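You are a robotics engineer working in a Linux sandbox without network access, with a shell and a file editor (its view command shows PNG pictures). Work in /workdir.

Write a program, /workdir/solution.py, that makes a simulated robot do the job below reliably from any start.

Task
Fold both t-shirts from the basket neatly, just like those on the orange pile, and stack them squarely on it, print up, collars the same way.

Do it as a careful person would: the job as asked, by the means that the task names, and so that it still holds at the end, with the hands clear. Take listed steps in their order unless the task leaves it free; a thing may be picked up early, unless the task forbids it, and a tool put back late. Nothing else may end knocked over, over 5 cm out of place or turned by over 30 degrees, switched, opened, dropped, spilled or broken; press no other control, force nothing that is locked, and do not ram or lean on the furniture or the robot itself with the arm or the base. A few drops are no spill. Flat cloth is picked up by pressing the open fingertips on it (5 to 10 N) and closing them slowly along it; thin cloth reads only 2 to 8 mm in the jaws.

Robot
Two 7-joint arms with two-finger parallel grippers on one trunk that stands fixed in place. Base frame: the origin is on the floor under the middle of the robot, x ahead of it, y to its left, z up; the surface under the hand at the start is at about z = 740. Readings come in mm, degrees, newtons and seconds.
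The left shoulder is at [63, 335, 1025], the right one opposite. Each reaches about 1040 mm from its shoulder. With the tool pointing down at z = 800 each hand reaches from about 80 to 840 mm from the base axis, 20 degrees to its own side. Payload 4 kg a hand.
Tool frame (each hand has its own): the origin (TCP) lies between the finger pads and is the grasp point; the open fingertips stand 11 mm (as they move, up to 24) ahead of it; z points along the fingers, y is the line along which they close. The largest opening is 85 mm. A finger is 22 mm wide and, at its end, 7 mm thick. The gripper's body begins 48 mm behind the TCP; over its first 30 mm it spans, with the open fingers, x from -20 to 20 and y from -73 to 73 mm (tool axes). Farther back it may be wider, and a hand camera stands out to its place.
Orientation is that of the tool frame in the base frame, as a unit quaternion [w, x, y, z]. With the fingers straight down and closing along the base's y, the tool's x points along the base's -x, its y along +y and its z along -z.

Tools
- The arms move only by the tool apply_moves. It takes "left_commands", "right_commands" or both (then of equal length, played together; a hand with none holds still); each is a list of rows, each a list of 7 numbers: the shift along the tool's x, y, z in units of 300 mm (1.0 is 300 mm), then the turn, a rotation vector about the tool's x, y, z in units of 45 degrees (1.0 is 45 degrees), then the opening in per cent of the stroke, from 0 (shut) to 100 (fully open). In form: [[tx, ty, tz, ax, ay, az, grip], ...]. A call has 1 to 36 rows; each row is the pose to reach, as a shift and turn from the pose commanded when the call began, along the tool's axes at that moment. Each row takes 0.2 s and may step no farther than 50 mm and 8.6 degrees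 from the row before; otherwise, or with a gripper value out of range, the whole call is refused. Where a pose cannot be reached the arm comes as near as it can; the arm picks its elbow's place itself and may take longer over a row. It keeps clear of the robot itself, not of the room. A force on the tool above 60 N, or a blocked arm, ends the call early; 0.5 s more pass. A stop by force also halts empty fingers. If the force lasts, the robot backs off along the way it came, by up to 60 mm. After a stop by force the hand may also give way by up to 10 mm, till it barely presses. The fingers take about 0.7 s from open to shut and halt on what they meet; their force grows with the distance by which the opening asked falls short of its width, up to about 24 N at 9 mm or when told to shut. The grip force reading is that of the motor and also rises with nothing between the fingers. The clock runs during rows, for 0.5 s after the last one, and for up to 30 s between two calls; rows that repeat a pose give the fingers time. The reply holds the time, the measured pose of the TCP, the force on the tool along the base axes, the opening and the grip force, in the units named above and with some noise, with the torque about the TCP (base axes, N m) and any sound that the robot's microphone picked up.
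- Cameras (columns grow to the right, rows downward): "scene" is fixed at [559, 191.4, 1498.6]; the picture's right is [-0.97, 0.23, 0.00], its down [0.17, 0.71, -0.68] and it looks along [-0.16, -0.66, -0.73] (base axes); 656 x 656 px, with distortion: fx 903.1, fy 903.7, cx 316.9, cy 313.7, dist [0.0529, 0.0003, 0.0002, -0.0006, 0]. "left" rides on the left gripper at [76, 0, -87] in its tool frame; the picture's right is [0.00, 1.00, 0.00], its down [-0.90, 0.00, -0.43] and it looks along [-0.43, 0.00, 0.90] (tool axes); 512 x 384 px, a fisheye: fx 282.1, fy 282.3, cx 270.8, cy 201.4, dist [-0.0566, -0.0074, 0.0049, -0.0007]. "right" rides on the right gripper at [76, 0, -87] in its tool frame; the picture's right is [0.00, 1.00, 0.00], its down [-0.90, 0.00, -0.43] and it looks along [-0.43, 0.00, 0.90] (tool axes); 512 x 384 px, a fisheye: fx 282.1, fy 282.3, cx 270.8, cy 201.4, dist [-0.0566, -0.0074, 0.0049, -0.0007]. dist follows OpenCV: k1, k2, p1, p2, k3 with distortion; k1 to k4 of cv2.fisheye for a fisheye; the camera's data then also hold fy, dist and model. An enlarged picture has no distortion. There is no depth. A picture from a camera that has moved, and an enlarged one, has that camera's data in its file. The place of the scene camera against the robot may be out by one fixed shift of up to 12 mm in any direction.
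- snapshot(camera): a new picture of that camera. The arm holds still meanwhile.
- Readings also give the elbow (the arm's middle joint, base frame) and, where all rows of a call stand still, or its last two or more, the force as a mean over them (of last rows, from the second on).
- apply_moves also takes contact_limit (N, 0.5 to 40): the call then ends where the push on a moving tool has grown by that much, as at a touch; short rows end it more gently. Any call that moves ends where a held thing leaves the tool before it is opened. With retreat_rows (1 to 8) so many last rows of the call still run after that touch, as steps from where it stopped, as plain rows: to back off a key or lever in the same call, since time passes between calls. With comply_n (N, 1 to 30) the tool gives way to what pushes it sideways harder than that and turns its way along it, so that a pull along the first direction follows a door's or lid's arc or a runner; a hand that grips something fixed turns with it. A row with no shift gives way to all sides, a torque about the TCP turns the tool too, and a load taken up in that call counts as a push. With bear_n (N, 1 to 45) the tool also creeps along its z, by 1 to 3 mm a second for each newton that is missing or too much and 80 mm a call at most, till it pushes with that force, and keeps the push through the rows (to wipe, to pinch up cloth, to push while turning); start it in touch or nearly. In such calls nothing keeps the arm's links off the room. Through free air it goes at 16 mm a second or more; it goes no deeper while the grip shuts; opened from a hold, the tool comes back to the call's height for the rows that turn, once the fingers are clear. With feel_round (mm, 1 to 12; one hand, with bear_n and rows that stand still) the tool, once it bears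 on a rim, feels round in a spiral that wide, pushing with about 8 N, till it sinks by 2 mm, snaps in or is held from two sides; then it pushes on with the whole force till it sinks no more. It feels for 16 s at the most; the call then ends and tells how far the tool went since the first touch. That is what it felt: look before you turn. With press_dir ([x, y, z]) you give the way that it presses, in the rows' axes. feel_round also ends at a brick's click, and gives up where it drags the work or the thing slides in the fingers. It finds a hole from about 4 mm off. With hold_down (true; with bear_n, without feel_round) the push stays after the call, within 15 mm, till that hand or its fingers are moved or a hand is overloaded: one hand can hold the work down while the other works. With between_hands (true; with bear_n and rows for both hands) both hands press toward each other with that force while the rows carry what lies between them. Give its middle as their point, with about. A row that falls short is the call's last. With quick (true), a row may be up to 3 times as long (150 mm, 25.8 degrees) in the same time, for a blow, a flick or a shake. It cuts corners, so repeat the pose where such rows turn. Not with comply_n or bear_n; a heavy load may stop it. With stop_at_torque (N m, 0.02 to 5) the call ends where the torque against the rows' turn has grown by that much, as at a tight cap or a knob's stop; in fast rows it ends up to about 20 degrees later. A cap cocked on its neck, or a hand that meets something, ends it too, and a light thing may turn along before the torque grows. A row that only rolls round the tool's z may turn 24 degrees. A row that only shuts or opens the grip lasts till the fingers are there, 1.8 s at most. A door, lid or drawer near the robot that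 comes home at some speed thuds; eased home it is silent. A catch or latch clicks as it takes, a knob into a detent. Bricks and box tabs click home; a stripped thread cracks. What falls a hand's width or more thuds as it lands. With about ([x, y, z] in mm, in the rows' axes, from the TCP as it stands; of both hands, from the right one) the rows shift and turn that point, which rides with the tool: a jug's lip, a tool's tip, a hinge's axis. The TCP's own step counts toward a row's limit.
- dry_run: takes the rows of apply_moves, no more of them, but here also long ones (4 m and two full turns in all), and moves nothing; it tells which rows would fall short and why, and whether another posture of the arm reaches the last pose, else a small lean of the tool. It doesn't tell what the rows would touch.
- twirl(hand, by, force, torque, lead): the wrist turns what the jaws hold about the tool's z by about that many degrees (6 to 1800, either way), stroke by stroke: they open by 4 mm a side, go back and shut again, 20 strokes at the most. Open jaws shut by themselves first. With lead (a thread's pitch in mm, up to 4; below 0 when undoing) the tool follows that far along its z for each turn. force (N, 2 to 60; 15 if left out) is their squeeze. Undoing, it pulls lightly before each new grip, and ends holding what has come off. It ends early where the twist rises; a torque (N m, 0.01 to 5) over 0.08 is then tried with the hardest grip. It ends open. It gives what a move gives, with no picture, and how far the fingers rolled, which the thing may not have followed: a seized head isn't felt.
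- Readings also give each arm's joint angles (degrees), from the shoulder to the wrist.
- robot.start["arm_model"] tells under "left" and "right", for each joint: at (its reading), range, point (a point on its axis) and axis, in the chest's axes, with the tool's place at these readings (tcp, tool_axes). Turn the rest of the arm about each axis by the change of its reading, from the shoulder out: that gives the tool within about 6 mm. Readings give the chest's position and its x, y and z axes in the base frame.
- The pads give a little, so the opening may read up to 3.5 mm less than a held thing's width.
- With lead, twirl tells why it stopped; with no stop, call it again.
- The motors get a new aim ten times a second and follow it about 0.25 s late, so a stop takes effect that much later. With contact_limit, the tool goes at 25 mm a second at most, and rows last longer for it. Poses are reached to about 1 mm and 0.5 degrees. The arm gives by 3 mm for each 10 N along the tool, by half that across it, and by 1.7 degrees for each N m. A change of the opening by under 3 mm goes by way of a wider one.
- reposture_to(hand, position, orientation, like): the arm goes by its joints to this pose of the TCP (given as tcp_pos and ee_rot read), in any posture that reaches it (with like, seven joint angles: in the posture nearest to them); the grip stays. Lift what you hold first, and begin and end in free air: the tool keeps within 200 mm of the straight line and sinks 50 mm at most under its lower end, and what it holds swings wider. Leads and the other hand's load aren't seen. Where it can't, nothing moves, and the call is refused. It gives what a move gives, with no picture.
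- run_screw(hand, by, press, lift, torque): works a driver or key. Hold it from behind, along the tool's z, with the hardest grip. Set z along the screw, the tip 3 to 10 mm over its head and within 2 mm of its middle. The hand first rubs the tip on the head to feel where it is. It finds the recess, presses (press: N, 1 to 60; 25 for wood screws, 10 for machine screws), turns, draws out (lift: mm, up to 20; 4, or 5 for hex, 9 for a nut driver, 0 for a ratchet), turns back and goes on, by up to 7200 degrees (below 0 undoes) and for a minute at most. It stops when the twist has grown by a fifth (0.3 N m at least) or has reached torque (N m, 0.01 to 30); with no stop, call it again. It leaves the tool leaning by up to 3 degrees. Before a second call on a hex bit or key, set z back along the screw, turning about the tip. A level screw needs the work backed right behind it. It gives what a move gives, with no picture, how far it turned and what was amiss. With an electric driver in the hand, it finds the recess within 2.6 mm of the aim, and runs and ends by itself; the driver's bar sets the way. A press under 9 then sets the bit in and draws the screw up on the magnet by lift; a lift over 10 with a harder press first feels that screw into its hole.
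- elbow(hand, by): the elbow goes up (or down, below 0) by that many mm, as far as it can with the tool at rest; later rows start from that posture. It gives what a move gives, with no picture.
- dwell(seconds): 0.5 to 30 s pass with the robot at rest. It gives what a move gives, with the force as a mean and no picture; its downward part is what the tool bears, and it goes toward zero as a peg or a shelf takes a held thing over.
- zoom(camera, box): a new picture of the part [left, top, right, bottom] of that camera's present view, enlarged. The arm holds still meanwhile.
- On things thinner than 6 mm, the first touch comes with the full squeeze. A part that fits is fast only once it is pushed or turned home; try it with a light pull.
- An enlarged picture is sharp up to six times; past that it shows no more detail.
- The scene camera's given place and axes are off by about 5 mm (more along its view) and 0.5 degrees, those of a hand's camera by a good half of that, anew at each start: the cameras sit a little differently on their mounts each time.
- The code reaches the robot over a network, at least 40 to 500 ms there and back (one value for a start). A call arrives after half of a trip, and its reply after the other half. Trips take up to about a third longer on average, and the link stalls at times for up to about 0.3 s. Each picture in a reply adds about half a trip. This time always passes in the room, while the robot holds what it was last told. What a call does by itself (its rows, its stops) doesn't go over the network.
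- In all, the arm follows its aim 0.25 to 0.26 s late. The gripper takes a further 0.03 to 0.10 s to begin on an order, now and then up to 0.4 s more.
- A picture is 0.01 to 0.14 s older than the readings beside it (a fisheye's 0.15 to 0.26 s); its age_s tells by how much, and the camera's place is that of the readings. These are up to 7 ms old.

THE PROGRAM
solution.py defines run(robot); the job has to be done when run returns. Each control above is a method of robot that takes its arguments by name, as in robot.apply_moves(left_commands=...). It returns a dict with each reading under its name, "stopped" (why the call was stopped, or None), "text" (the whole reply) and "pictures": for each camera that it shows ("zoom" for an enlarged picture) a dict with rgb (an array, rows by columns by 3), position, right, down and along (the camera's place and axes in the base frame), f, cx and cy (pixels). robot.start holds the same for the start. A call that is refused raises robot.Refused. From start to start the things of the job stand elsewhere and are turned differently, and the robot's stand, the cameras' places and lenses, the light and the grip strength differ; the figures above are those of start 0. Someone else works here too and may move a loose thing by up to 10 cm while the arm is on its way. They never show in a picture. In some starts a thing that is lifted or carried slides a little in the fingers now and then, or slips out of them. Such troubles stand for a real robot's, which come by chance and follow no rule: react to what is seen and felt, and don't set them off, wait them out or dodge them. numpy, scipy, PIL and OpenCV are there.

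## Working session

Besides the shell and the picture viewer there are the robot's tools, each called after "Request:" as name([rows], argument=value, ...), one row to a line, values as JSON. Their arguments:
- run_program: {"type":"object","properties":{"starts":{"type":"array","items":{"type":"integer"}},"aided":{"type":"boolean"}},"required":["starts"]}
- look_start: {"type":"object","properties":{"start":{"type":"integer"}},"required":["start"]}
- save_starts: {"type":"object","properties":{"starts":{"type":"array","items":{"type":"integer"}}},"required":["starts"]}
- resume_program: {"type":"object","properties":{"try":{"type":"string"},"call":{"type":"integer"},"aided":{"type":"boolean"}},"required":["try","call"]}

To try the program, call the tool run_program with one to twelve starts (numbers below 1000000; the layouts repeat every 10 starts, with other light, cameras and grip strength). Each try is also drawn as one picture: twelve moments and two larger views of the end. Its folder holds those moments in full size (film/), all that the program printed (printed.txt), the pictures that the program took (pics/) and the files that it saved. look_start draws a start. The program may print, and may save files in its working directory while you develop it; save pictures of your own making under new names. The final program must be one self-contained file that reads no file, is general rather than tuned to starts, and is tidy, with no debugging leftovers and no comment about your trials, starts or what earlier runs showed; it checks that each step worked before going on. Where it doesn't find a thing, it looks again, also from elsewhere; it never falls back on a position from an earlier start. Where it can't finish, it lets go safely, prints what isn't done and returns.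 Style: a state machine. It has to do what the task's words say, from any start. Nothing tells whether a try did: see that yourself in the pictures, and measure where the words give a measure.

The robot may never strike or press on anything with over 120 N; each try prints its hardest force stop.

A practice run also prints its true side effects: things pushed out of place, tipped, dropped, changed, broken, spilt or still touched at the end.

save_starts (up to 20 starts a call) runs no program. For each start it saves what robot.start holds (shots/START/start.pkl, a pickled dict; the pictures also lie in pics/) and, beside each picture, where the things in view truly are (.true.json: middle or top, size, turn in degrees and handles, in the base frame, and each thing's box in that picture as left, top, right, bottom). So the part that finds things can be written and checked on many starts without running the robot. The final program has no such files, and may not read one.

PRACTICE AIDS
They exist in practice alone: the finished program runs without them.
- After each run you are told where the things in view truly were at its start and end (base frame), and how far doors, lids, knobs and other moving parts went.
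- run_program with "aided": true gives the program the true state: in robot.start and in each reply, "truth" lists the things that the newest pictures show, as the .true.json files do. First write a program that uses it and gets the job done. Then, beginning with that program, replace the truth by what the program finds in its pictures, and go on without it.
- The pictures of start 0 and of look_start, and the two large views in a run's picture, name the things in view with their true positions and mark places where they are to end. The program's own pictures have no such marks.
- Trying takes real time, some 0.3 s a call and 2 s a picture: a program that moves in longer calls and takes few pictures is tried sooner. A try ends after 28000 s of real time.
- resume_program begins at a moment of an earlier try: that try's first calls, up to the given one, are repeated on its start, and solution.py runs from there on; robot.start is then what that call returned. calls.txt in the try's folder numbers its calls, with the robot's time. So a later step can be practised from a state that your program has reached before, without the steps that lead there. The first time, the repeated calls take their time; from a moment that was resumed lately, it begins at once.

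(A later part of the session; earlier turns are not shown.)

View /workdir/view/a.png

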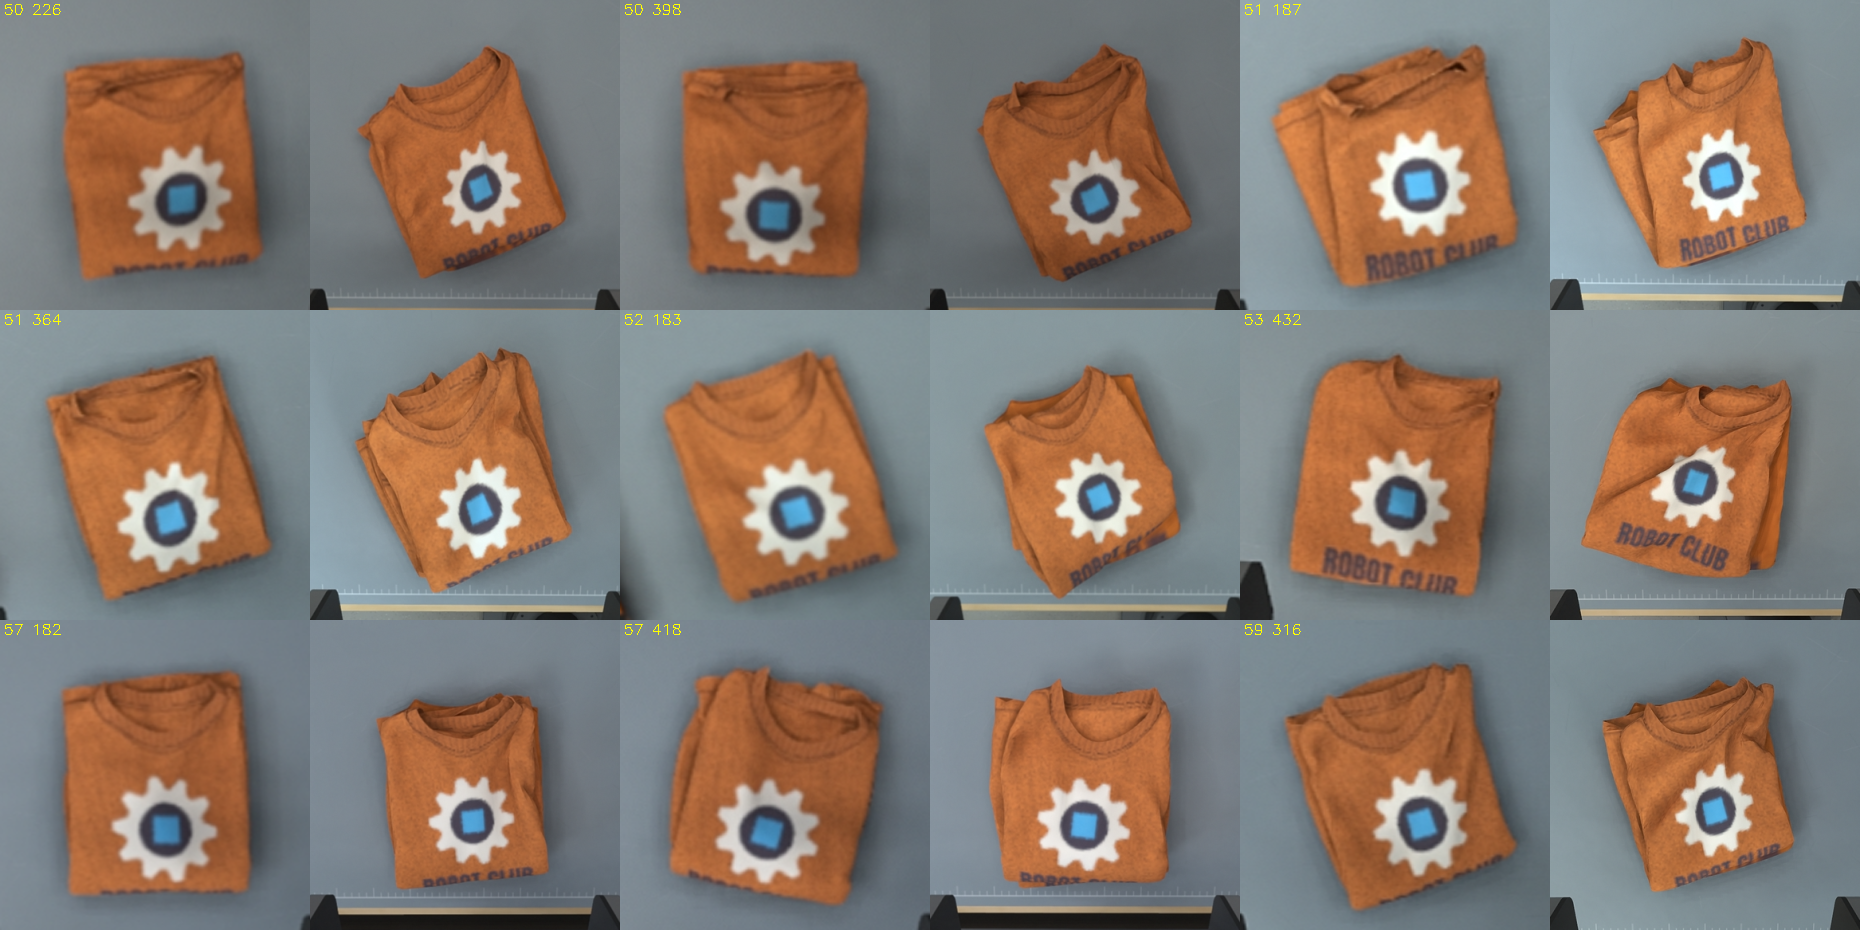

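```bash
cd /workdir && wc -l src/*.py && cat src/a_motion.py
```

```text
  406 src/a_motion.py
  386 src/b_vision.py
  561 src/c_job.py
 1353 total
"""Folds the t-shirts from the basket and stacks them on the pile.

Lengths are in mm and angles in degrees, in the base frame. A hand's pose is the row
[x, y, z, yaw, lean_x, lean_y, opening]: the place of the shut fingertips, the heading of
the camera's side of the hand, and the way in which the fingers tilt from straight down.
"""
import contextlib
import itertools
import time  #D
from dataclasses import dataclass
from operator import itemgetter

import cv2
import numpy as np
from scipy import ndimage
from scipy.optimize import least_squares
from scipy.spatial.transform import Rotation

T0 = time.time()  #D
np.set_printoptions(precision=1, suppress=True, linewidth=200, legacy="1.25")  #D
def log(*a): print(__import__("re").sub(r"(\.\d\d)\d+|array|origin=|frame=", r"\1", " ".join(map(str, a))), file=open("log.txt", "a"))  #D
HANDS = ("left", "right")
SIDE = {"left": 1, "right": -1}
OTHER = {"left": "right", "right": "left"}
SHOULDER = {hand: np.array([60.0, 330.0 * SIDE[hand], 1025.0]) for hand in HANDS}
UPPER_ARM, FOREARM, HAND_LENGTH = 421.0, 314.4, 333.5
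TIP = 24.0                      # from the TCP to the shut fingertips
OPEN = 85.0
TABLE = 740.0
REACH = 700.0                   # from a shoulder to its wrist, with the elbow still bent
HOVER = TABLE + 135             # above all that lies on the table
ELBOW_ROOM = 110.0              # from the middle of an elbow to the wall
ELBOW_SWING = 190.0             # how far an elbow swings aside by itself when its wrist is straight
FINE = 4                        # poses checked for each row of a move
UP = np.array([0.0, 0.0, 1.0])

# Balls that cover a hand: their places in the tool's axes, from the shut fingertips, their radii,
# and the share of the opening by which they move along y.
HAND_BALLS = np.array([[0, 1, -12, 12, 0.5], [0, -1, -12, 12, -0.5], [0, 15, -58, 20, 0.45], [0, -15, -58, 20, -0.45],
                       [0, 45, -98, 20, 0.1], [0, -45, -98, 20, -0.1], [0, 0, -100, 42, 0], [0, 0, -150, 46, 0],
                       [0, 0, -210, 46, 0], [0, 0, -270, 46, 0], [0, 0, -333, 52, 0],
                       [76, 0, -111, 34, 0], [-48, 0, -165, 34, 0]])
LINK_STEPS = np.linspace(0, 1, 6)[:-1]
ELBOW_BALL = len(HAND_BALLS) + len(LINK_STEPS)
BALL_RADII = np.r_[HAND_BALLS[:, 3], np.full(2 * len(LINK_STEPS), 50.0)]


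class OutOfReach(Exception):
    """The arms cannot do a step as the shirt lies; nothing has moved."""


class Setback(Exception):
    """A step did not work; the job lets go, looks again and goes on from what it sees."""


# ---------------------------------------------------------------- geometry

def unit(angle):
    return np.array([np.cos(np.radians(angle)), np.sin(np.radians(angle))])


def heading(vector):
    return float(np.degrees(np.arctan2(vector[1], vector[0])))


def wrap(angle, period=360.0):
    return (angle + period / 2) % period - period / 2


def length(vectors):
    return np.linalg.norm(vectors, axis=-1)


def pose(xy, z, yaw, lean=(0, 0), opening=0):
    return np.array([xy[0], xy[1], z, yaw, lean[0], lean[1], opening], float)


def arc(first, last, height, count=6):
    """Poses on a half ellipse from one pose to another, as a flap's edge goes round its fold."""
    turn = np.linspace(0, np.pi, count + 1)[1:, None]
    path = first + (last - first) * turn / np.pi
    path[:, :2] = first[:2] + (last[:2] - first[:2]) * (1 - np.cos(turn)) / 2
    path[:, 2] += height * np.sin(turn[:, 0])
    return list(path)


@dataclass
class Frame:
    """A place on the table. Its coordinates run across (to the right) and along its heading."""
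    origin: np.ndarray
    angle: float

    def axes(self):
        return np.array([unit(self.angle - 90), unit(self.angle)])

    def world(self, points):
        return self.origin + np.asarray(points, float) @ self.axes()

    def local(self, points):
        return (np.asarray(points, float) - self.origin) @ self.axes().T

    def way(self, across, along):
        return np.array([across, along], float) @ self.axes()


# ---------------------------------------------------------------- arm model

def tool_axes(poses):
    poses = np.atleast_2d(poses)
    zero = np.zeros(len(poses))
    lean = Rotation.from_rotvec(np.c_[poses[:, 5], -poses[:, 4], zero], degrees=True)
    yaw = Rotation.from_rotvec(np.c_[zero, zero, poses[:, 3]], degrees=True)
    return (lean * yaw).as_matrix() * [1, -1, -1]


def arm_shape(hand, poses):
    """Ball centres, shoulder-to-wrist distance and joint angles, with the elbow on top."""
    poses = np.atleast_2d(poses)
    axes, shoulder = tool_axes(poses), SHOULDER[hand]
    wrist = poses[:, :3] - HAND_LENGTH * axes[:, :, 2]
    reach = length(wrist - shoulder)
    out = (wrist - shoulder) / reach[:, None]
    level = np.cross(UP, out)
    level /= length(level)[:, None]
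    along = np.minimum((reach**2 + UPPER_ARM**2 - FOREARM**2) / (2 * reach), UPPER_ARM)
    upper = along[:, None] * out + np.sqrt(UPPER_ARM**2 - along**2)[:, None] * np.cross(out, level)
    fore = wrist - shoulder - upper
    spread = HAND_BALLS[:, :3] + HAND_BALLS[:, 4:] * [0, 1, 0] * poses[:, 6, None, None]
    balls = np.concatenate([
        poses[:, None, :3] + spread @ axes.transpose(0, 2, 1),
        shoulder + LINK_STEPS[:, None] * upper[:, None],
        shoulder + upper[:, None] + LINK_STEPS[:, None] * fore[:, None]], axis=1)

    ahead = np.cross(level, UP)
    fore /= length(fore)[:, None]
    seen = np.stack([np.cross(level, fore), level, fore], axis=1) @ (axes * [-1, -1, 1])
    sign = np.where(seen[:, 0, 2] < 0, -1, 1)
    lift = np.arctan2((upper * ahead).sum(1), upper[:, 2])
    bend = np.arctan2((fore * ahead).sum(1), fore[:, 2]) % (2 * np.pi) - lift
    joints = np.degrees(np.c_[
        -SIDE[hand] * np.arctan2(out[:, 1], out[:, 0]), lift, 0 * lift, bend,
        SIDE[hand] * np.arctan2(sign * seen[:, 1, 2], sign * seen[:, 0, 2]),
        sign * np.arccos(np.clip(seen[:, 2, 2], -1, 1)),
        SIDE[hand] * np.arctan2(sign * seen[:, 2, 1], -sign * seen[:, 2, 0])])
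    return balls, reach, joints


def strain(paths, room):
    """By how much each pose of the paths comes too near a limit, the room or the other arm."""
    excess, shapes = [], []
    for hand, path in paths.items():
        balls, reach, joints = arm_shape(hand, path)
        shapes.append(balls)
        excess += [(reach - REACH) / 2, (295 - reach) / 2, np.abs(joints[:, 5]) - 106,
                   (10 - (room.gap(balls) - BALL_RADII).min(1)) / 4,
                   (room.wall() + ELBOW_ROOM + 25 - balls[:, ELBOW_BALL, 1]) / 4,
                   (TABLE + 15 - (balls[:, 4:, 2] - BALL_RADII[4:]).min(1)) / 4]
    if len(shapes) == 2:
        gaps = length(shapes[0][:, :, None] - shapes[1][:, None]) - BALL_RADII - BALL_RADII[:, None]
        excess.append((60 - gaps.min((1, 2))) / 5)
    return np.maximum(excess, 0).ravel()


def swing_risk(hand, path, room):
    """Grows for each pose as the wrist straightens with the elbow near the wall."""
    balls, _, joints = arm_shape(hand, path)
    nearness = 1 - (balls[:, ELBOW_BALL, 1] - room.wall() - ELBOW_ROOM) / ELBOW_SWING
    return np.maximum(nearness, 0) * np.maximum(20 - joints[:, 5] * np.cos(np.radians(joints[:, 4])), 0) / 6


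def ease(paths, room, first="free"):
    """Leans the hands as little as the arms need. Gives the paths and a cost.

    The first pose may be "free", "fixed", or "level": with the fingertips flat on the table.
    """
    def leaned(change):
        result = {hand: np.array(path) for hand, path in paths.items()}
        for path, extra in zip(result.values(), change):
            path[:, 4:6] += extra
        return result

    def residuals(flat):
        change = flat.reshape(shape)
        trial = leaned(change)
        tilts = [Frame(0, path[0, 3]).local(path[0, 4:6]) / (3, 12) for path in trial.values() if first == "level"]
        risks = [swing_risk(hand, path, room) for hand, path in trial.items()]
        return np.r_[flat / 40, np.diff(change, axis=1).ravel() / 15, np.ravel(tilts), np.ravel(risks),
                     change[:, 0].ravel() * 5 * (first == "fixed"), strain(trial, room)]

    shape = len(paths), max(map(len, paths.values())), 2
    found = least_squares(residuals, np.zeros(np.prod(shape)), x_scale=10, max_nfev=25, ftol=1e-3)
    return leaned(found.x.reshape(shape)), found.cost


def fit_paths(paths, room):
    """Eases paths that begin with a pinch, with the best side for each camera. Gives them and their strain."""
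    choices = []
    for flips in itertools.product((0, 180), repeat=len(paths)):
        turned = {hand: np.array(path) + [0, 0, 0, flip, 0, 0, 0] for (hand, path), flip in zip(paths.items(), flips)}
        eased, cost = ease(turned, room, "level")
        for hand, path in eased.items():
            joints = arm_shape(hand, path)[2]
            roll = np.abs(np.unwrap(wrap(joints[:, 6] + joints[:, 4] * np.cos(np.radians(joints[:, 5]))), period=360)).max()
            cost += roll / 200 + (max(0, roll - 135) / 8)**2
        choices.append((cost, eased))
    best = min(choices, key=itemgetter(0))[1]
    return best, strain(best, room).max()


# ---------------------------------------------------------------- moving

@dataclass
class Grip:
    """Where jaws close on cloth: one finger stays on the spot, the other comes from the heading `out`."""
    spot: np.ndarray
    out: float
    width: float = 38.0
    floor: float = TABLE
    push: float = 8.0
    lean: tuple = (0, 0)

    def shut(self, rise=0.0):
        return pose(self.spot, self.floor + rise, self.out + 90, self.lean)

    def opened(self):
        return self.stance(self.shut(), self.width, self.floor)

    def stance(self, shut, opening, z):
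        """The pose, turned like `shut`, in which the lowest corner of the open fingers is at z."""
        axes = tool_axes(shut)[0]
        drawn_back = 56.8 - np.sqrt(57**2 - (opening / 2 - 5.1)**2)
        place = np.r_[self.spot + unit(self.out) * opening / 2, z] + drawn_back * axes[:, 2]
        place[2] += abs(axes[2, 1]) * (opening / 2 + 7) + abs(axes[2, 0]) * 9
        return np.r_[place, shut[3:6], opening]


class Arms:
    """The two arms, with the pose that each was last told to take."""

    def __init__(self, robot, room):
        self.robot, self.room = robot, room
        self.reply = robot.start
        self.aim = {hand: self.measured(hand, 0.0, min(self.opening(hand), OPEN)) for hand in HANDS}

    def opening(self, hand):
        return self.reply[hand + "_opening"]

    def force(self, hand):
        return np.array(self.reply[hand + "_ft_force"], float)

    def holds(self, hand):
        return self.aim[hand][6] == 0 and self.opening(hand) > 0.75

    def measured(self, hand, near_yaw, opening):
        w, x, y, z = self.reply[hand + "_ee_rot"]
        axes = Rotation.from_quat([x, y, z, w]).as_matrix()
        fingers = axes[:, 2]
        lean = unit(heading(fingers)) * np.degrees(np.arctan2(length(fingers[:2]), -fingers[2]))
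        yaw = heading(Rotation.from_rotvec([-lean[1], lean[0], 0], degrees=True).apply(axes[:, 0]))
        tip = np.array(self.reply[hand + "_tcp_pos"], float) + TIP * fingers
        return pose(tip, tip[2], near_yaw + wrap(yaw - near_yaw), lean, opening)

    def follow(self, paths, step=40.0, **options):
        """Moves the hands together through their lists of poses."""
        keys = {hand: np.vstack([self.aim[hand], path]) for hand, path in paths.items()}
        counts = 1
        for key in keys.values():
            key[0, 3] = key[1, 3] + wrap(key[0, 3] - key[1, 3])
            change = np.diff(key, axis=0)
            counts = np.maximum(counts, np.ceil(np.maximum(length(change[:, :3]) / step, length(change[:, 3:6]) / 7)))
        marks = np.r_[0, np.cumsum(counts)]
        times = np.arange(FINE * marks[-1] + 1) / FINE
        fine = {hand: np.array([np.interp(times, marks, column) for column in key.T]).T for hand, key in keys.items()}
        done = 0
        while done < len(times) - 1:
            end = done + min(self.free_way(hand, path[done:done + 35 * FINE + 1]) for hand, path in fine.items())
            if end == done:
                raise Setback("there is no room for an elbow")
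            rows = [*range(done + FINE - done % FINE, end, FINE), end]
            self.play({hand: path[rows] for hand, path in fine.items()}, options)
            done = len(times) if self.reply["stopped"] else end

    def elbow_track(self, hand, path):
        """Where the elbow goes as the arm follows a path with the least motion of its joints."""
        model, track = self.robot.start["arm_model"][hand], []
        turns = np.radians(np.subtract(self.reply[hand + "_joint angles"], model["at"]))
        for goal, goal_axes in zip(path, tool_axes(path)):
            points = np.vstack([model["point"], model["tcp"]]) + self.robot.start["chest position"]
            axes = np.vstack([model["axis"], model["tool_axes"]])
            for joint, angle in enumerate(turns):
                turn = Rotation.from_rotvec(angle * axes[joint]).as_matrix().T
                points[joint:], axes[joint:] = points[joint] + (points[joint:] - points[joint]) @ turn, axes[joint:] @ turn
            error = np.r_[(goal[:3] - TIP * goal_axes[:, 2] - points[7]) / 1000, Rotation.from_matrix(goal_axes @ axes[7:]).as_rotvec()]
            effects = np.c_[np.cross(axes[:7], points[7] - points[:7]) / 1000, axes[:7]]
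            change = effects @ np.linalg.solve(effects.T @ effects + 2e-4 * np.eye(6), error)
            track.append(points[3] + change[:3] @ np.cross(axes[:3], points[3] - points[:3]))
            turns += change
        return np.array(track)

    def free_way(self, hand, path):
        """The last pose of a path that is reached before the elbow swings to the wall. Raises the elbow if that helps."""
        def last_free():
            now, track = self.reply[hand + "_elbow"][1], self.elbow_track(hand, path)[:, 1]
            return np.r_[now + 1.2 * (track - track[0]) < min(self.room.wall() + ELBOW_ROOM, now - 2), True].argmax() - 1

        if self.room.basket is None or last_free() == len(path) - 1:
            return len(path) - 1
        if self.reply[hand + "_elbow"][1] < arm_shape(hand, path[0])[0][0, ELBOW_BALL, 1] - 20:
            before, t0 = self.reply[hand + "_elbow"], self.reply["time_s"]  #D
            self.reply = self.robot.elbow(hand=hand, by=200)
            log("  elbow up", hand, before, self.reply[hand + "_elbow"], arm_shape(hand, path[0])[0][0, ELBOW_BALL], self.room.wall(), self.reply[hand + "_joint angles"])  #D
        return last_free()

    def play(self, paths, options):
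        commands = {}
        for hand, path in paths.items():
            begin, axes = tool_axes(self.aim[hand])[0], tool_axes(path)
            shifts = (path[:, :3] - TIP * axes[:, :, 2] - self.aim[hand][:3] + TIP * begin[:, 2]) @ begin
            turns = Rotation.from_matrix(begin.T @ axes).as_rotvec(degrees=True)
            commands[hand + "_commands"] = np.c_[shifts / 300, turns / 45, np.clip(path[:, 6] / 0.85, 0, 100)].tolist()
        t, t0, elb = time.time(), self.reply["time_s"], {h: self.elbow_track(h, np.repeat(p, 2, 0))[-1] for h, p in paths.items()}  #D
        self.reply = self.robot.apply_moves(**commands, **options)
        cut_short = self.reply["stopped"] or "short by" in self.reply["text"]
        note = ""  #D
        for hand, path in paths.items():
            goal, force = path[-1], self.force(hand)
            reached = self.measured(hand, goal[3], goal[6])
            note += f" | {hand[0]} {reached[:6]} err {reached[:3] - goal[:3]} o {self.opening(hand)} F {force} E {np.round(self.reply[hand + '_elbow'])} d{self.reply[hand + '_elbow'][1] - elb[hand][1]:.0f}"  #D
            pressing = length(force) > 3
            if pressing:
                fingers = tool_axes(reached)[0, :, 2]
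                reached[:3] -= 0.15 * (force + fingers * (force @ fingers))
            last_step = goal - (path[-2] if len(path) > 1 else self.aim[hand])
            settled = length(last_step[:3]) < 15 and length(wrap(last_step[3:6])) < 2 and not pressing
            self.aim[hand] = goal + (1.0 if cut_short else 0.6 * settled) * (reached - goal)
        log(f"  {self.reply['time_s']:.1f}: {len(path)} rows {self.reply['time_s'] - t0:.1f}s/{time.time() - t:.0f}", self.reply["stopped"] or "", note, *[l for l in self.reply["text"].split("\n") if not l.startswith(("left_", "right_", "chest", "time_s")) and "allow a turn" not in l])  #D
        if cut_short and "contact_limit" not in options:
            if max(length(self.aim[hand][:3] - path[-1, :3]) for hand, path in paths.items()) > 8:
                raise Setback("a move fell short")

    def travel(self, goals):
        """Takes empty hands through free air, each with its elbow on top."""
        for hand in 2 * sorted(goals, key=lambda hand: length(goals[hand][:3] - SHOULDER[hand])):
            goal = goals[hand]
            if length(goal[:3] - self.aim[hand][:3]) + length(wrap(goal[3:6] - self.aim[hand][3:6])) < 4:
                continue
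            axes = tool_axes(goal)[0]
            x, y, z, w = Rotation.from_matrix(axes).as_quat().tolist()
            t, t0 = time.time(), self.reply["time_s"]  #D
            try:
                self.reply = self.robot.reposture_to(hand=hand, position=(goal[:3] - TIP * axes[:, 2]).tolist(),
                                                     orientation=[w, x, y, z], like=arm_shape(hand, goal)[2][0].tolist())
            except self.robot.Refused as refusal:  #D
                log("  refused", hand, goal, refusal)  #D
                continue  #D
            except self.robot.Refused:
                continue
            reached = self.measured(hand, goal[3], self.aim[hand][6])
            log(f"  {self.reply['time_s']:.1f}: travel {self.reply['time_s'] - t0:.1f}s/{time.time() - t:.0f}", hand, goal, arm_shape(hand, goal)[2][0].round(), self.reply[hand + "_joint angles"], self.reply["stopped"] or "")  #D
            self.aim[hand] = reached if self.reply["stopped"] else np.r_[goal[:6], reached[6]]
            if self.reply["stopped"]:
                raise Setback("an arm was stopped on its way")
        refused = {hand: [goal] for hand, goal in goals.items() if length(goal[:3] - self.aim[hand][:3]) > 4}
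        if refused:
            self.follow(refused)

    def pinch(self, grips, paths):
        """Presses the open fingertips down, closes them slowly and checks that each has cloth."""
        def stances(share, heights):
            return {hand: [grip.stance(paths[hand][0], part * grip.width, floor[hand] + z) for part, z in zip(share, heights)]
                    for hand, grip in grips.items()}

        floor = {hand: grip.floor for hand, grip in grips.items()}
        self.travel({hand: path[0] for hand, path in stances([1], [HOVER - TABLE]).items()})
        self.follow(stances([1] * 3, [120, 90, 66]))
        above = stances([1], [8])
        self.follow(above, contact_limit=15)
        if any(self.aim[hand][2] > above[hand][0][2] + 12 for hand in grips):
            raise Setback("something is in the way of the fingers")
        for heights in ([4, 0, 0], [0, 0], [0, 0]):
            self.follow(stances([1] * 3, heights), step=8)
            pushes = {hand: self.force(hand)[2] for hand in grips}
            floor = {hand: floor[hand] + 0.3 * (pushes[hand] - grip.push) for hand, grip in grips.items()}
            if all(pushes[hand] > grip.push - 2.5 for hand, grip in grips.items()):
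                break
        self.follow(stances([*np.linspace(1, 0, 7), 0, 0], [0] * 7 + [3, 10]))
        self.check_hold(grips)

    def check_hold(self, hands):
        if not all(self.holds(hand) for hand in hands):
            raise Setback("a hand has no cloth")

    def release(self, ways, width, brush=0.0):
        """Opens the finger on the side `way` of each hand, so that the cloth falls flat; the other brushes its edge over."""
        paths = {}
        for hand, way in ways.items():
            here, axes = self.aim[hand], tool_axes(self.aim[hand])[0]
            aside = axes[:, 1] * np.sign(axes[:2, 1] @ way)
            steps = [(0, 0, 0, 0), (0.2, 0, 0, 0), (0.55, 0, 0, 0), (1, 0, 0, 0), (1, 3, 0.5, 0), (1, 6, 1, 0),
                     (1, 20, 1, 20), (1, 20, 1, 60), (1, 20, 1, 99)]
            moves = np.array([np.r_[aside * width / 2, 0, 0, 0, width], np.r_[-axes[:, 2], 0, 0, 0, 0],
                              pose(brush * way, 0, 0), pose((0, 0), 1, 0)])
            paths[hand] = here + steps @ moves
            paths[hand][-1][6] = OPEN
        self.follow({hand: path[1:] for hand, path in ease(paths, self.room, "fixed")[0].items()})
```

```bash
cd /workdir && sed -n 1,420p src/c_job.py
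```

```text
# ---------------------------------------------------------------- the job

SHIRTS = 2
MOST_STEPS = 220
LONG_ENOUGH = 400.0             # a shirt drawn out this long has two corners for its ends
ALL_LAYERS = 3.8                # the least opening of jaws that hold all layers of a folded shirt
MOST_CROSSING = 24.0            # how far the line between the hands may be turned past straight ahead
LOOSE, ONE_SIDE, STRIP, BUNDLE, LIFTED, PLACED = range(6)       # how far the work on a shirt has come


def nearest_yaw(yaw, wanted):
    return yaw + wrap(wanted - yaw, 180)


def swing_round(grips, frame, hang, z):
    """Poses that lift two grips to z and bring them side by side to `hang`, across and along in a frame."""
    span = grips["left"].spot - grips["right"].spot
    middle = grips["right"].spot + span / 2
    first, last = (wrap(angle - 90) + 90 for angle in (heading(span), heading(frame.way(hang[0], 0))))
    paths = {hand: [] for hand in grips}
    for height, way, share in ((0.2, 0.0, 0.0), (0.5, 0.2, 0.5), (1.0, 0.6, 0.9), (1.0, 1.0, 1.0)):
        centre = middle + way * (frame.world([0, hang[1]]) - middle)
        half = unit(first + share * (last - first)) * ((1 - way) * length(span) / 2 + way * hang[0])
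        for hand, grip in grips.items():
            yaw = grip.shut()[3]
            turn = nearest_yaw(yaw + last - first, hang[2]) - yaw
            paths[hand].append(pose(centre + SIDE[hand] * half, TABLE + height * (z - TABLE), yaw + share * turn))
    return paths


class Job:
    """A state machine: each state is a method that returns the next one."""

    def __init__(self, robot):
        self.robot = robot
        self.room = Room()
        self.arms = Arms(robot, self.room)
        self.stacked = 0
        self.stage = LOOSE
        self.last = None        # the last step that pinched the shirt
        self.held = []          # where the hands last had the shirt, or missed it
        self.tails = []         # the edge that hung lowest each time it was laid out
        self.misses = self.vain_looks = self.retakes = 0
        self.choices = iter(())
        self.sighting = self.shirt = self.hold = None

    def run(self):
        state = self.survey
        for self.step in range(MOST_STEPS):  #D
            log(f"== {self.step} {state.__name__} t={self.arms.reply['time_s']:.0f} real={time.time() - T0:.0f}")  #D
            if dev_stop(self, state): return  #D
            try: state = state()  #D
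            except OutOfReach: TRACE[-1] = f"({TRACE[-1]})"; state = next(self.choices, self.look_again)  #D
            except (Setback, self.robot.Refused) as trouble: log("SETBACK", trouble); TRACE.append(f"!{trouble}"); state = self.recover  #D
            if state is None: return  #D
        for steps_left in range(MOST_STEPS, 0, -1):
            try:
                state = state() if steps_left > 3 else self.finish()
            except OutOfReach:
                state = next(self.choices, self.look_again)
            except (Setback, self.robot.Refused):
                state = self.recover
            if state is None:
                return

    # ------------------------------------------------------------ helpers

    def look_down(self, hand, xy, z=1090.0, lean=15.0):
        """Takes a picture with the hand's camera over a point."""
        goal = pose(np.array(xy) - [45, 0], z + 50 * self.vain_looks, 0, (lean, 0), OPEN)
        self.arms.travel({hand: ease({hand: [goal]}, self.room)[0][hand][0]})
        return self.picture(hand)

    def picture(self, hand):
        return dev_truth(self.robot.snapshot(camera=hand))["pictures"][hand]  #D
        return self.robot.snapshot(camera=hand)["pictures"][hand]

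    def glance(self, frame, edge, z, limit):
        """Finds an edge near its expected place, past the cloth that both hands hold. Gives its frame, or None."""
        view = View([self.picture(hand) for hand in HANDS], z)
        for region in view.cloths():
            sighting = Sighting(view, region, ~view.seen)
            found = sighting.refine(frame, edge)
            log("  glance", sighting.share(found, edge, 11), frame.local(found.world(edge[:, :2].mean(0))) - edge[:, :2].mean(0), found.angle - frame.angle); sketch(f"g{self.step:02d}.png", sighting, None, found.world(edge[::2, :2]), "glance")  #D
            if sighting.share(found, edge, 11) > 0.6 and length((found.world(edge[:, :2]) - frame.world(edge[:, :2])).mean(0)) < limit:
                return found
        return None

    def park(self, *hands):
        places = {"left": 430.0, "right": max(-380.0, self.room.wall() + 200)}
        self.arms.travel({hand: pose((430, places[hand]), 1050, 0, (10, 0), OPEN) for hand in hands})

    def take(self, step, plans):
        """Pinches by the first plan that is easy for the arms, else by the least hard one.

        A plan is the grips, the paths that follow and a note. Gives the eased paths and that note.
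        """
        tried = []
        for grips, paths, note in itertools.islice(plans, 8):
            paths, worst = fit_paths({hand: [grip.opened(), *paths[hand]] for hand, grip in grips.items()}, self.room)
            hardness = worst + max(0, *(length(path[0, 4:6]) - 34 for path in paths.values())) / 6
            log("  plan", round(hardness, 1), round(worst, 1), note, {h: (g.spot.round(), round(g.out), paths[h][0, 3:6].round()) for h, g in grips.items()})  #D
            tried.append((hardness, grips, paths, note))
            if hardness < 1:
                break
        if not any(plan[0] < 3 for plan in tried):
            raise OutOfReach()
        _, grips, paths, note = min(tried, key=itemgetter(0))
        if self.sighting: sketch(f"s{self.seen_at:02d}.png", self.sighting, self.shirt, [g.spot for g in grips.values()], f"{self.step} {TRACE[-1]}")  #D
        self.held, self.misses = [grip.spot for grip in grips.values()], self.misses + 1
        self.park(*(hand for hand in HANDS if hand not in grips))
        self.arms.pinch(grips, paths)
        self.last, self.misses, self.vain_looks = step, 0, 0
        return {hand: path[1:] for hand, path in paths.items()}, note

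    def carry(self, paths, part=slice(None), **options):
        self.arms.follow({hand: path[part] for hand, path in paths.items()}, **options)
        self.arms.check_hold(paths)

    def let_go(self, ways, width=40.0, brush=0.0):
        self.held = [self.arms.aim[hand][:2] for hand in ways]
        self.arms.release(ways, width, brush)
        return self.inspect

    def edge_grip(self, hand, edge, way, width=36.0, floor=TABLE):
        """A grip just inside an edge that faces `way`, deeper after a miss.

        It is turned as far as it takes to keep the fingers clear, and level where the hand must lean to reach.
        """
        width += 10 * min(self.misses, 2)
        middle = edge - (width / 2 - 6) * unit(way)
        reach = middle - SHOULDER[hand][:2]
        lean = unit(heading(reach)) * max(0, length(reach) - 695) / 5.5

        def cost(turn):
            knuckles = middle + np.outer([-1, 1], unit(way + turn)) * (width / 2 + 15)
            clear = min(self.room.gap(np.c_[knuckles, [TABLE + 40] * 2]).min(), 32)
            return abs(turn) / 6 - clear + 2 * max(0, abs(lean @ unit(way + turn)) - 6)

        out = way + min(range(-90, 91, 5), key=cost)
        return Grip(middle - width / 2 * unit(out), out, width, floor)

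    def tip_grip(self, hand, region, tip, floor=TABLE):
        return self.edge_grip(hand, tip, region.pointing(tip), 38, floor)

    def drag_plan(self, hand, grip, centre, height, angles):
        """Hangs the shirt from one grip and lays it down the lane, toward the robot."""
        needs = [(0, -25, 30, 6), (60, 20, 25, 10), (-60, 20, 25, 10), (110, 150, 20, 25), (-110, 150, 20, 25),
                 (130, 330, 20, 25), (-130, 330, 20, 25), (0, 500, 80, 20)]
        handles = [("right", (0, 0)), ("left", (0, 470)), (hand, (0, 0)), (hand, (0, 490))]
        frame = self.room.places(needs, handles, angles)[0][1]
        first, top = grip.shut(90), TABLE + height
        yaw = nearest_yaw(first[3], frame.angle + 90)
        over = (grip.spot + centre) / 2
        path = [first, pose(over, TABLE + 300, first[3]), pose(centre, top, first[3]),
                pose(frame.world([0, 440]), top - 15, yaw), pose(frame.world([0, 510]), TABLE + 490, yaw),
                pose(frame.world([0, 470]), TABLE + 400, yaw), pose(frame.world([0, 80]), TABLE + 50, yaw),
                pose(frame.origin, TABLE + 18, yaw, frame.way(0, 15))]
        return {hand: grip}, {hand: path}, frame

    # ------------------------------------------------------------ states that look

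    def survey(self):
        """Finds the basket, the pile and the table's edge."""
        arms, room = self.arms, self.room
        arms.follow({"left": [np.r_[420, 250, 1080, arms.aim["left"][3:6], OPEN]],
                     "right": [np.r_[max(arms.aim["right"][0], 380), -300, 1080, arms.aim["right"][3:6], OPEN]]})
        for shift in np.array([(0, 0), (-100, -80), (80, 100)]):
            arms.travel({"left": pose(shift + (460, 270), 1180, 0, (18, 0), OPEN),
                         "right": pose(shift + (500, -120), 1190, 0, (20, 0), OPEN)})
            lane = [self.picture("right")]
            room.see_basket(lane)
            if room.basket is not None and room.see_pile([self.picture("left")]):
                room.see_edge(lane)
                return self.inspect
        print("The basket or the pile was not found.")
        return None

    def look_again(self):
        """Nothing was found that can be done: looks once more, from higher up."""
        self.vain_looks += 1
        return self.survey if self.vain_looks < 3 else self.finish

    def inspect(self):
        """Looks over the table and picks the step that suits the shirt as it lies."""
        room = self.room
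        if self.arms.aim["right"][1] > room.lane() + 40:
            self.park("right")
        room.see_pile([self.look_down("left", room.pile.origin + [20, 0])])
        pictures = [self.look_down("right", (room.edge + x, room.lane()), lean=lean) for x, lean in ((150, 14), (430, 22))]
        room.see_basket(pictures)
        view = View([*pictures, self.look_down("left", (room.edge + 430, room.lane() + 310), lean=22)], TABLE + 6)
        unknown = room.hidden(view)
        cloths = [region for region in view.cloths(~unknown) if room.clearance(region.points).max() > 20]
        if not cloths:
            self.sighting = None  #D
            self.choices = iter([self.check_pile if self.stage >= LIFTED else self.fetch])
        else:
            self.sighting = Sighting(view, cloths[0], unknown)
            sketch(f"s{self.step:02d}.png", self.sighting, None, [], f"{self.step}"); self.seen_at = self.step  #D
            self.choices = itertools.chain(self.foldings(), self.unfoldings())
        return next(self.choices)

    def foldings(self):
        """The step that follows the folds begun, if the shirt has the shape that they should give it."""
        sighting = self.sighting
        if self.misses > 2:
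            return
        if self.stage >= BUNDLE and 26000 < sighting.region.area < 52000:
            yield self.stack
        if self.stage >= STRIP:
            frame, size = fit_box(sighting.outline, self.shirt.angle)
            straight = np.mean(np.abs(box_distance(frame.local(sighting.outline), size)) < 10)
            log("  strip", frame, size, straight)  #D
            if straight > 0.8 and abs(size[0] - 2 * CREASE) < 22 and abs(size[1] - SHIRT_LENGTH) < 30:
                self.shirt = Frame(frame.world([0, -size[1] / 2]), frame.angle)
                yield self.fold_in_half
        if self.stage >= ONE_SIDE:
            self.shirt = sighting.refine(self.shirt, ONE_SIDE_FOLDED)
            log("  one side", self.shirt, sighting.share(self.shirt, ONE_SIDE_FOLDED, 11))  #D
            if sighting.share(self.shirt, ONE_SIDE_FOLDED, 11) > 0.75:
                yield self.fold_second_side

    def unfoldings(self):
        """The steps that make use of the edges that lie in the open, the best first."""
        sighting, share = self.sighting, self.sighting.share
        self.stage = LOOSE
        if self.misses > 2:
            yield self.draw_out
        hem = sighting.hem()
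        tops = [(sighting.match(edge), edge) for edge in (np.vstack([SHOULDERS, sleeve]) for sleeve in SLEEVES)]
        top, top_edge = max(tops, key=lambda entry: share(*entry))
        self.shirt = max((sighting.refine(frame, FLAT) for frame in (hem, top) if frame), key=lambda frame: share(frame, FLAT))
        body = share(self.shirt, BODY)
        sleeves = min(share(self.shirt, sleeve, 14) for sleeve in SLEEVES)  #D
        log("  hem", hem, "top", top, share(top, top_edge), "body", body, "sleeves", sleeves, "long", length(np.diff(sighting.ends(), axis=0)))  #D
        if body > 0.88 - 0.02 * min(len(self.tails), 6) and abs(wrap(self.shirt.angle - 180)) < 45:
            if not sighting.shows_print(self.shirt.world([0, 260]), 90):
                yield self.fold_first_side

        holds = []
        if hem and not (self.last == self.spread and self.tails[-1] == SHIRT_LENGTH):
            holds.append(sighting.hold_by_hem(hem))
        if share(top, top_edge) > 0.775 or body > 0.75:
            holds.append(sighting.hold_by_shoulders(self.shirt if body > 0.75 else top))
        holds = [hold for hold in holds if all(sighting.region(spot - 15 * unit(way)) < 0 for spot, way in hold.places)]
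        log("  holds", holds)  #D
        for self.hold in holds:
            yield self.spread
        if self.last != self.turn_aside:
            for self.hold in reversed(holds):
                yield self.turn_aside
        if self.last != self.stretch and length(np.subtract(*sighting.ends())) > LONG_ENOUGH:
            yield self.stretch
        yield self.draw_out

    # ------------------------------------------------------------ states that unfold

    def fetch(self):
        """Takes a shirt out of the basket by a part that sticks out."""
        room = self.room
        pictures = [self.look_down("right", room.basket.world([-70, along])) for along in (110, -110)]
        room.see_basket(pictures)
        cloths = View(pictures, TABLE + 12).cloths(room.from_basket(MAP) < 0)
        if not cloths:
            return self.look_again

        def remoteness(points):
            return length(points - room.basket.origin) / 600 + sum(length(points - spot) < 60 for spot in self.held)

        cloth = min(cloths, key=lambda region: remoteness(region.centre))
        self.stage, self.tails, self.last = LOOSE, [], None
        return self.drag(self.fetch, (self.drag_plan("right", self.tip_grip("right", cloth, tip, TABLE + 4), cloth.centre, 580, (0, 10))
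                                      for tip in cloth.tips(remoteness)))

    def draw_out(self):
        """Hangs the shirt from the tip farthest from the last hold; its lowest point is then a corner."""
        region = self.sighting.region

        def dullness(points):
            apart = np.min([length(points - spot) for spot in self.held or [region.centre]], axis=0)
            return (self.sighting.unknown(points) < 8) + (self.room.clearance(points) < 10) - apart / 800

        return self.drag(self.draw_out, (self.drag_plan(hand, self.tip_grip(hand, region, tip), region.centre, 540, (10, 20, 30))
                                         for tip in region.tips(dullness)
                                         for hand in sorted(HANDS, key=lambda hand: length(tip - SHOULDER[hand][:2]))))

    def drag(self, step, plans):
        paths, frame = self.take(step, plans)
        self.carry(paths, step=46)
        return self.let_go({hand: frame.way(0, -1) for hand in paths})

    def stretch(self):
        """Holds the shirt taut by two opposite corners and lays it down with only that one crease."""
        ends = [(end, self.sighting.region.pointing(end)) for end in self.sighting.ends()]
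        return self.lay_sideways(self.stretch, ends, 250, 320, (105, 110, 115))

    def turn_aside(self):
        """Lays the open edge along the lane, where the hands can change ends and so turn the shirt over."""
        return self.lay_sideways(self.turn_aside, self.hold.places, 165 if self.hold.tail == 0 else 143, 260, (90, 95))

    def lay_sideways(self, step, places, widest, drop, angles):
        """Hangs the shirt from two places, draws them apart till it is taut and lays it down toward the left."""
        needs = [(side * across, along, clear, slack) for side in (1, -1) for across, along, clear, slack in
                 ((widest + 10, 0, 25, 8), (215, 20, 40, 15), (110, 15, 20, 15), (40, 50, 10, 30), (180, -200, 15, 20), (150, -drop, 40, 15))]
        handles = [("left", (widest - 15, 0)), ("right", (15 - widest, 0)), ("left", (widest - 50, -200)), ("right", (50, -270))]
        frame = self.room.places(needs, handles, angles)[0][1]
        places = sorted(places, key=lambda place: -place[0] @ unit(70))
        grips = {hand: self.edge_grip(hand, *place) for hand, place in zip(HANDS, places)}
        half = length(grips["left"].spot - grips["right"].spot) / 2 - 5
        paths = swing_round(grips, frame, (half, 120 - drop, frame.angle), TABLE + 380)
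        for hand, path in paths.items():
            path += [pose(frame.world([SIDE[hand] * half, along]), TABLE + z, path[-1][3])
                     for along, z in ((-drop, drop), (-50, 50), (0, 18))]
            for step_pose in path[1:]:
                step_pose[4:6] = frame.way(-SIDE[hand] * 10, 0)
        paths, _ = self.take(step, [(grips, paths, frame)])
        self.carry(paths, slice(4), step=46)

        apart = {hand: np.r_[frame.way(SIDE[hand], 0), np.zeros(5)] for hand in HANDS}
        self.carry({hand: [path[3] + (widest - half) * apart[hand]] for hand, path in paths.items()}, step=3, contact_limit=3)
        gained = length(self.arms.aim["left"][:2] - self.arms.aim["right"][:2]) / 2 - 4 - half
        log("  stretched", half, gained)  #D
        self.carry(ease({hand: path[4:] + gained * apart[hand] for hand, path in paths.items()}, self.room)[0])
        return self.let_go({hand: apart[hand][:2] for hand in HANDS})

    def spread(self):
        """Hangs the shirt from an open edge and lays it flat, print down and collar toward the robot."""
        hold, tail = self.hold, self.hold.tail
        grips = {hand: self.edge_grip(hand, *place, 33) for hand, place in zip(HANDS, hold.places[::-1 if hold.print_up else 1])}
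        span = grips["left"].spot - grips["right"].spot
        log("  span", heading(span), length(span))  #D
        if abs(wrap(heading(span) - 90)) > 90 + MOST_CROSSING:
            raise OutOfReach()
        half = min(length(span) / 2 + 6, 160 if tail == 0 else 139)
        drop, way = abs(hold.along - tail), np.sign(hold.along - tail)

        def plan(frame):
            paths = swing_round(grips, frame, (half, tail + way * 40, frame.angle + 90), TABLE + drop + 80)
            for hand, path in paths.items():
                side, yaw = SIDE[hand], path[-1][3]
                path += [pose(frame.world([side * half, tail + way * gone]), TABLE + z, yaw - side * way * toe, frame.way(-side * 10, -way * back))
                         for gone, z, toe, back in ((-30, drop + 35, 0, 0), (10, drop - 25, 0, 0), (drop - 50, 50, 15, 15), (drop, 17, 25, 25))]
            return grips, paths, frame

        needs = [(side * across, along, clear, slack) for side in (1, -1) for across, along, clear, slack in
                 ((160, 0, 20, 8), (185, 45, 25, 8), (160, 150, 15, 8), (197, 244, 8, 12), (240, 324, 10, 14),
                  (178, 350, 34, 4), (205, 390, 20, 12), (110, 405, 15, 12), (55, SHIRT_LENGTH, 25, 8))]
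        handles = [(hand, (side * across, along)) for hand, side in SIDE.items()
                   for across, along in ((130, 36), (172, 350), (-172, 330), (-130, 130))]
        places = self.room.places(needs, handles, range(165, 201, 5))
        places.sort(key=lambda place: place[0] + ((place[1].angle - 180) / 20)**2)
        paths, frame = self.take(self.spread, (plan(frame) for _, frame in places[:3]))
        self.tails.append(tail)
        self.carry(paths, slice(5))
        self.carry(paths, slice(5, None))
        return self.let_go({hand: frame.way(0, way) for hand in HANDS})

    # ------------------------------------------------------------ states that fold

    def fold_first_side(self):
        self.stage = ONE_SIDE
        return self.fold_side("left")

    def fold_second_side(self):
        self.stage = STRIP
        return self.fold_side("right")

    def fold_side(self, own):
        """Folds one side over the back, one hand on its sleeve and one on its hem corner."""
        frame, region, side = self.shirt, self.sighting.region, SIDE[own]
        normal, outward, down = frame.way(*SLEEVE_NORMAL * [side, 1]), frame.way(side, 0), frame.way(0, -1)
        top, to_cuff = frame.world(SLEEVE_TOP * [side, 1]), unit(heading(normal) - side * 90)
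        spare = (region.edge_near(top - 18 * normal + 35 * to_cuff, to_cuff, 35) - top) @ to_cuff - 24
        sleeves = [region.edge_near(top + (spare - back) * to_cuff, normal, 24) for back in (0, 15, 30)]
        hem = frame.local(region.edge_near(frame.world([side * 125, 0]), down))[1]
        corner = region.edge_near(frame.world([side * HALF_WIDTH, hem + 42]), outward)

        def plan(hands, sleeve):
            grips, paths = {hands[0]: self.edge_grip(hands[0], sleeve, heading(normal)),
                            hands[1]: self.edge_grip(hands[1], corner, heading(frame.way(side, 0.25)), 38)}, {}
            for hand, slack, lean in zip(hands, (20, 16), (35, 25)):
                first = grips[hand].shut(12)
                across, along = frame.local(first[:2])
                turn = wrap(2 * (frame.angle - grips[hand].out) - side * 90) - side * 90
                goal = frame.world([side * (2 * CREASE + slack) - across, along])
                last = pose(goal, TABLE + 20, first[3] + turn, lean * unit(grips[hand].out + turn))
                paths[hand] = arc(first, last, 0.8 * (side * across - CREASE) - 6)
            return grips, paths, {hand: unit(2 * frame.angle - grip.out) for hand, grip in grips.items()}

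        paths, ways = self.take(self.fold_side, (plan(hands, sleeve) for hands in ((own, OTHER[own]), (OTHER[own], own))
                                                 for sleeve in sleeves))
        self.carry(paths)
        return self.let_go(ways)

    def fold_in_half(self):
        """Draws the strip within easy reach and lays its collar end on its hem, which turns the print up."""
        strip, region, room, grips = self.shirt, self.sighting.region, self.room, {}
        tips = strip.local(region.outline)[:, 1].max()
        for hand, side in SIDE.items():
            flank = region.edge_near(strip.world([side * CREASE, tips - 45]), strip.way(side, 0))
            end = region.edge_near(flank + strip.way(-side * (21 + 4 * self.misses), 30), strip.way(0, 1))
            bite = 30 + 8 * self.misses
            grips[hand] = Grip(end - strip.way(0, bite), strip.angle, bite + 8, lean=strip.way(-side * 15, 0))
        middle = strip.local((grips["left"].spot + grips["right"].spot) / 2) * [0, 1]

        def towed(drag, veer):
            """The cost of a drag and the frame that it ends in: the strip swings into line like a trailer."""
            angle = strip.angle + veer * (1 - np.exp(-drag / 265))
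            frame = Frame(strip.world(middle) + drag * unit(strip.angle + veer) - middle[1] * unit(angle), angle)
            far = [length(frame.world([side * 165, 20]) - SHOULDER[hand][:2]) - 695 for hand, side in SIDE.items()]
            flanks = frame.world(list(itertools.product((125, -125), (20, 210, 330, 430))))
            tight = -np.minimum(room.from_basket(flanks), room.from_pile(flanks))
            return np.maximum([*far, *tight, *tight], 0).sum() / 10 + drag / 100 + abs(veer) / 15, frame

        def landing(drawn, frame):
            return frame.world(frame.local(drawn[:2]) * [1, -1] + [0, tips - 3])

        def plan(frame):
            paths = {}
```

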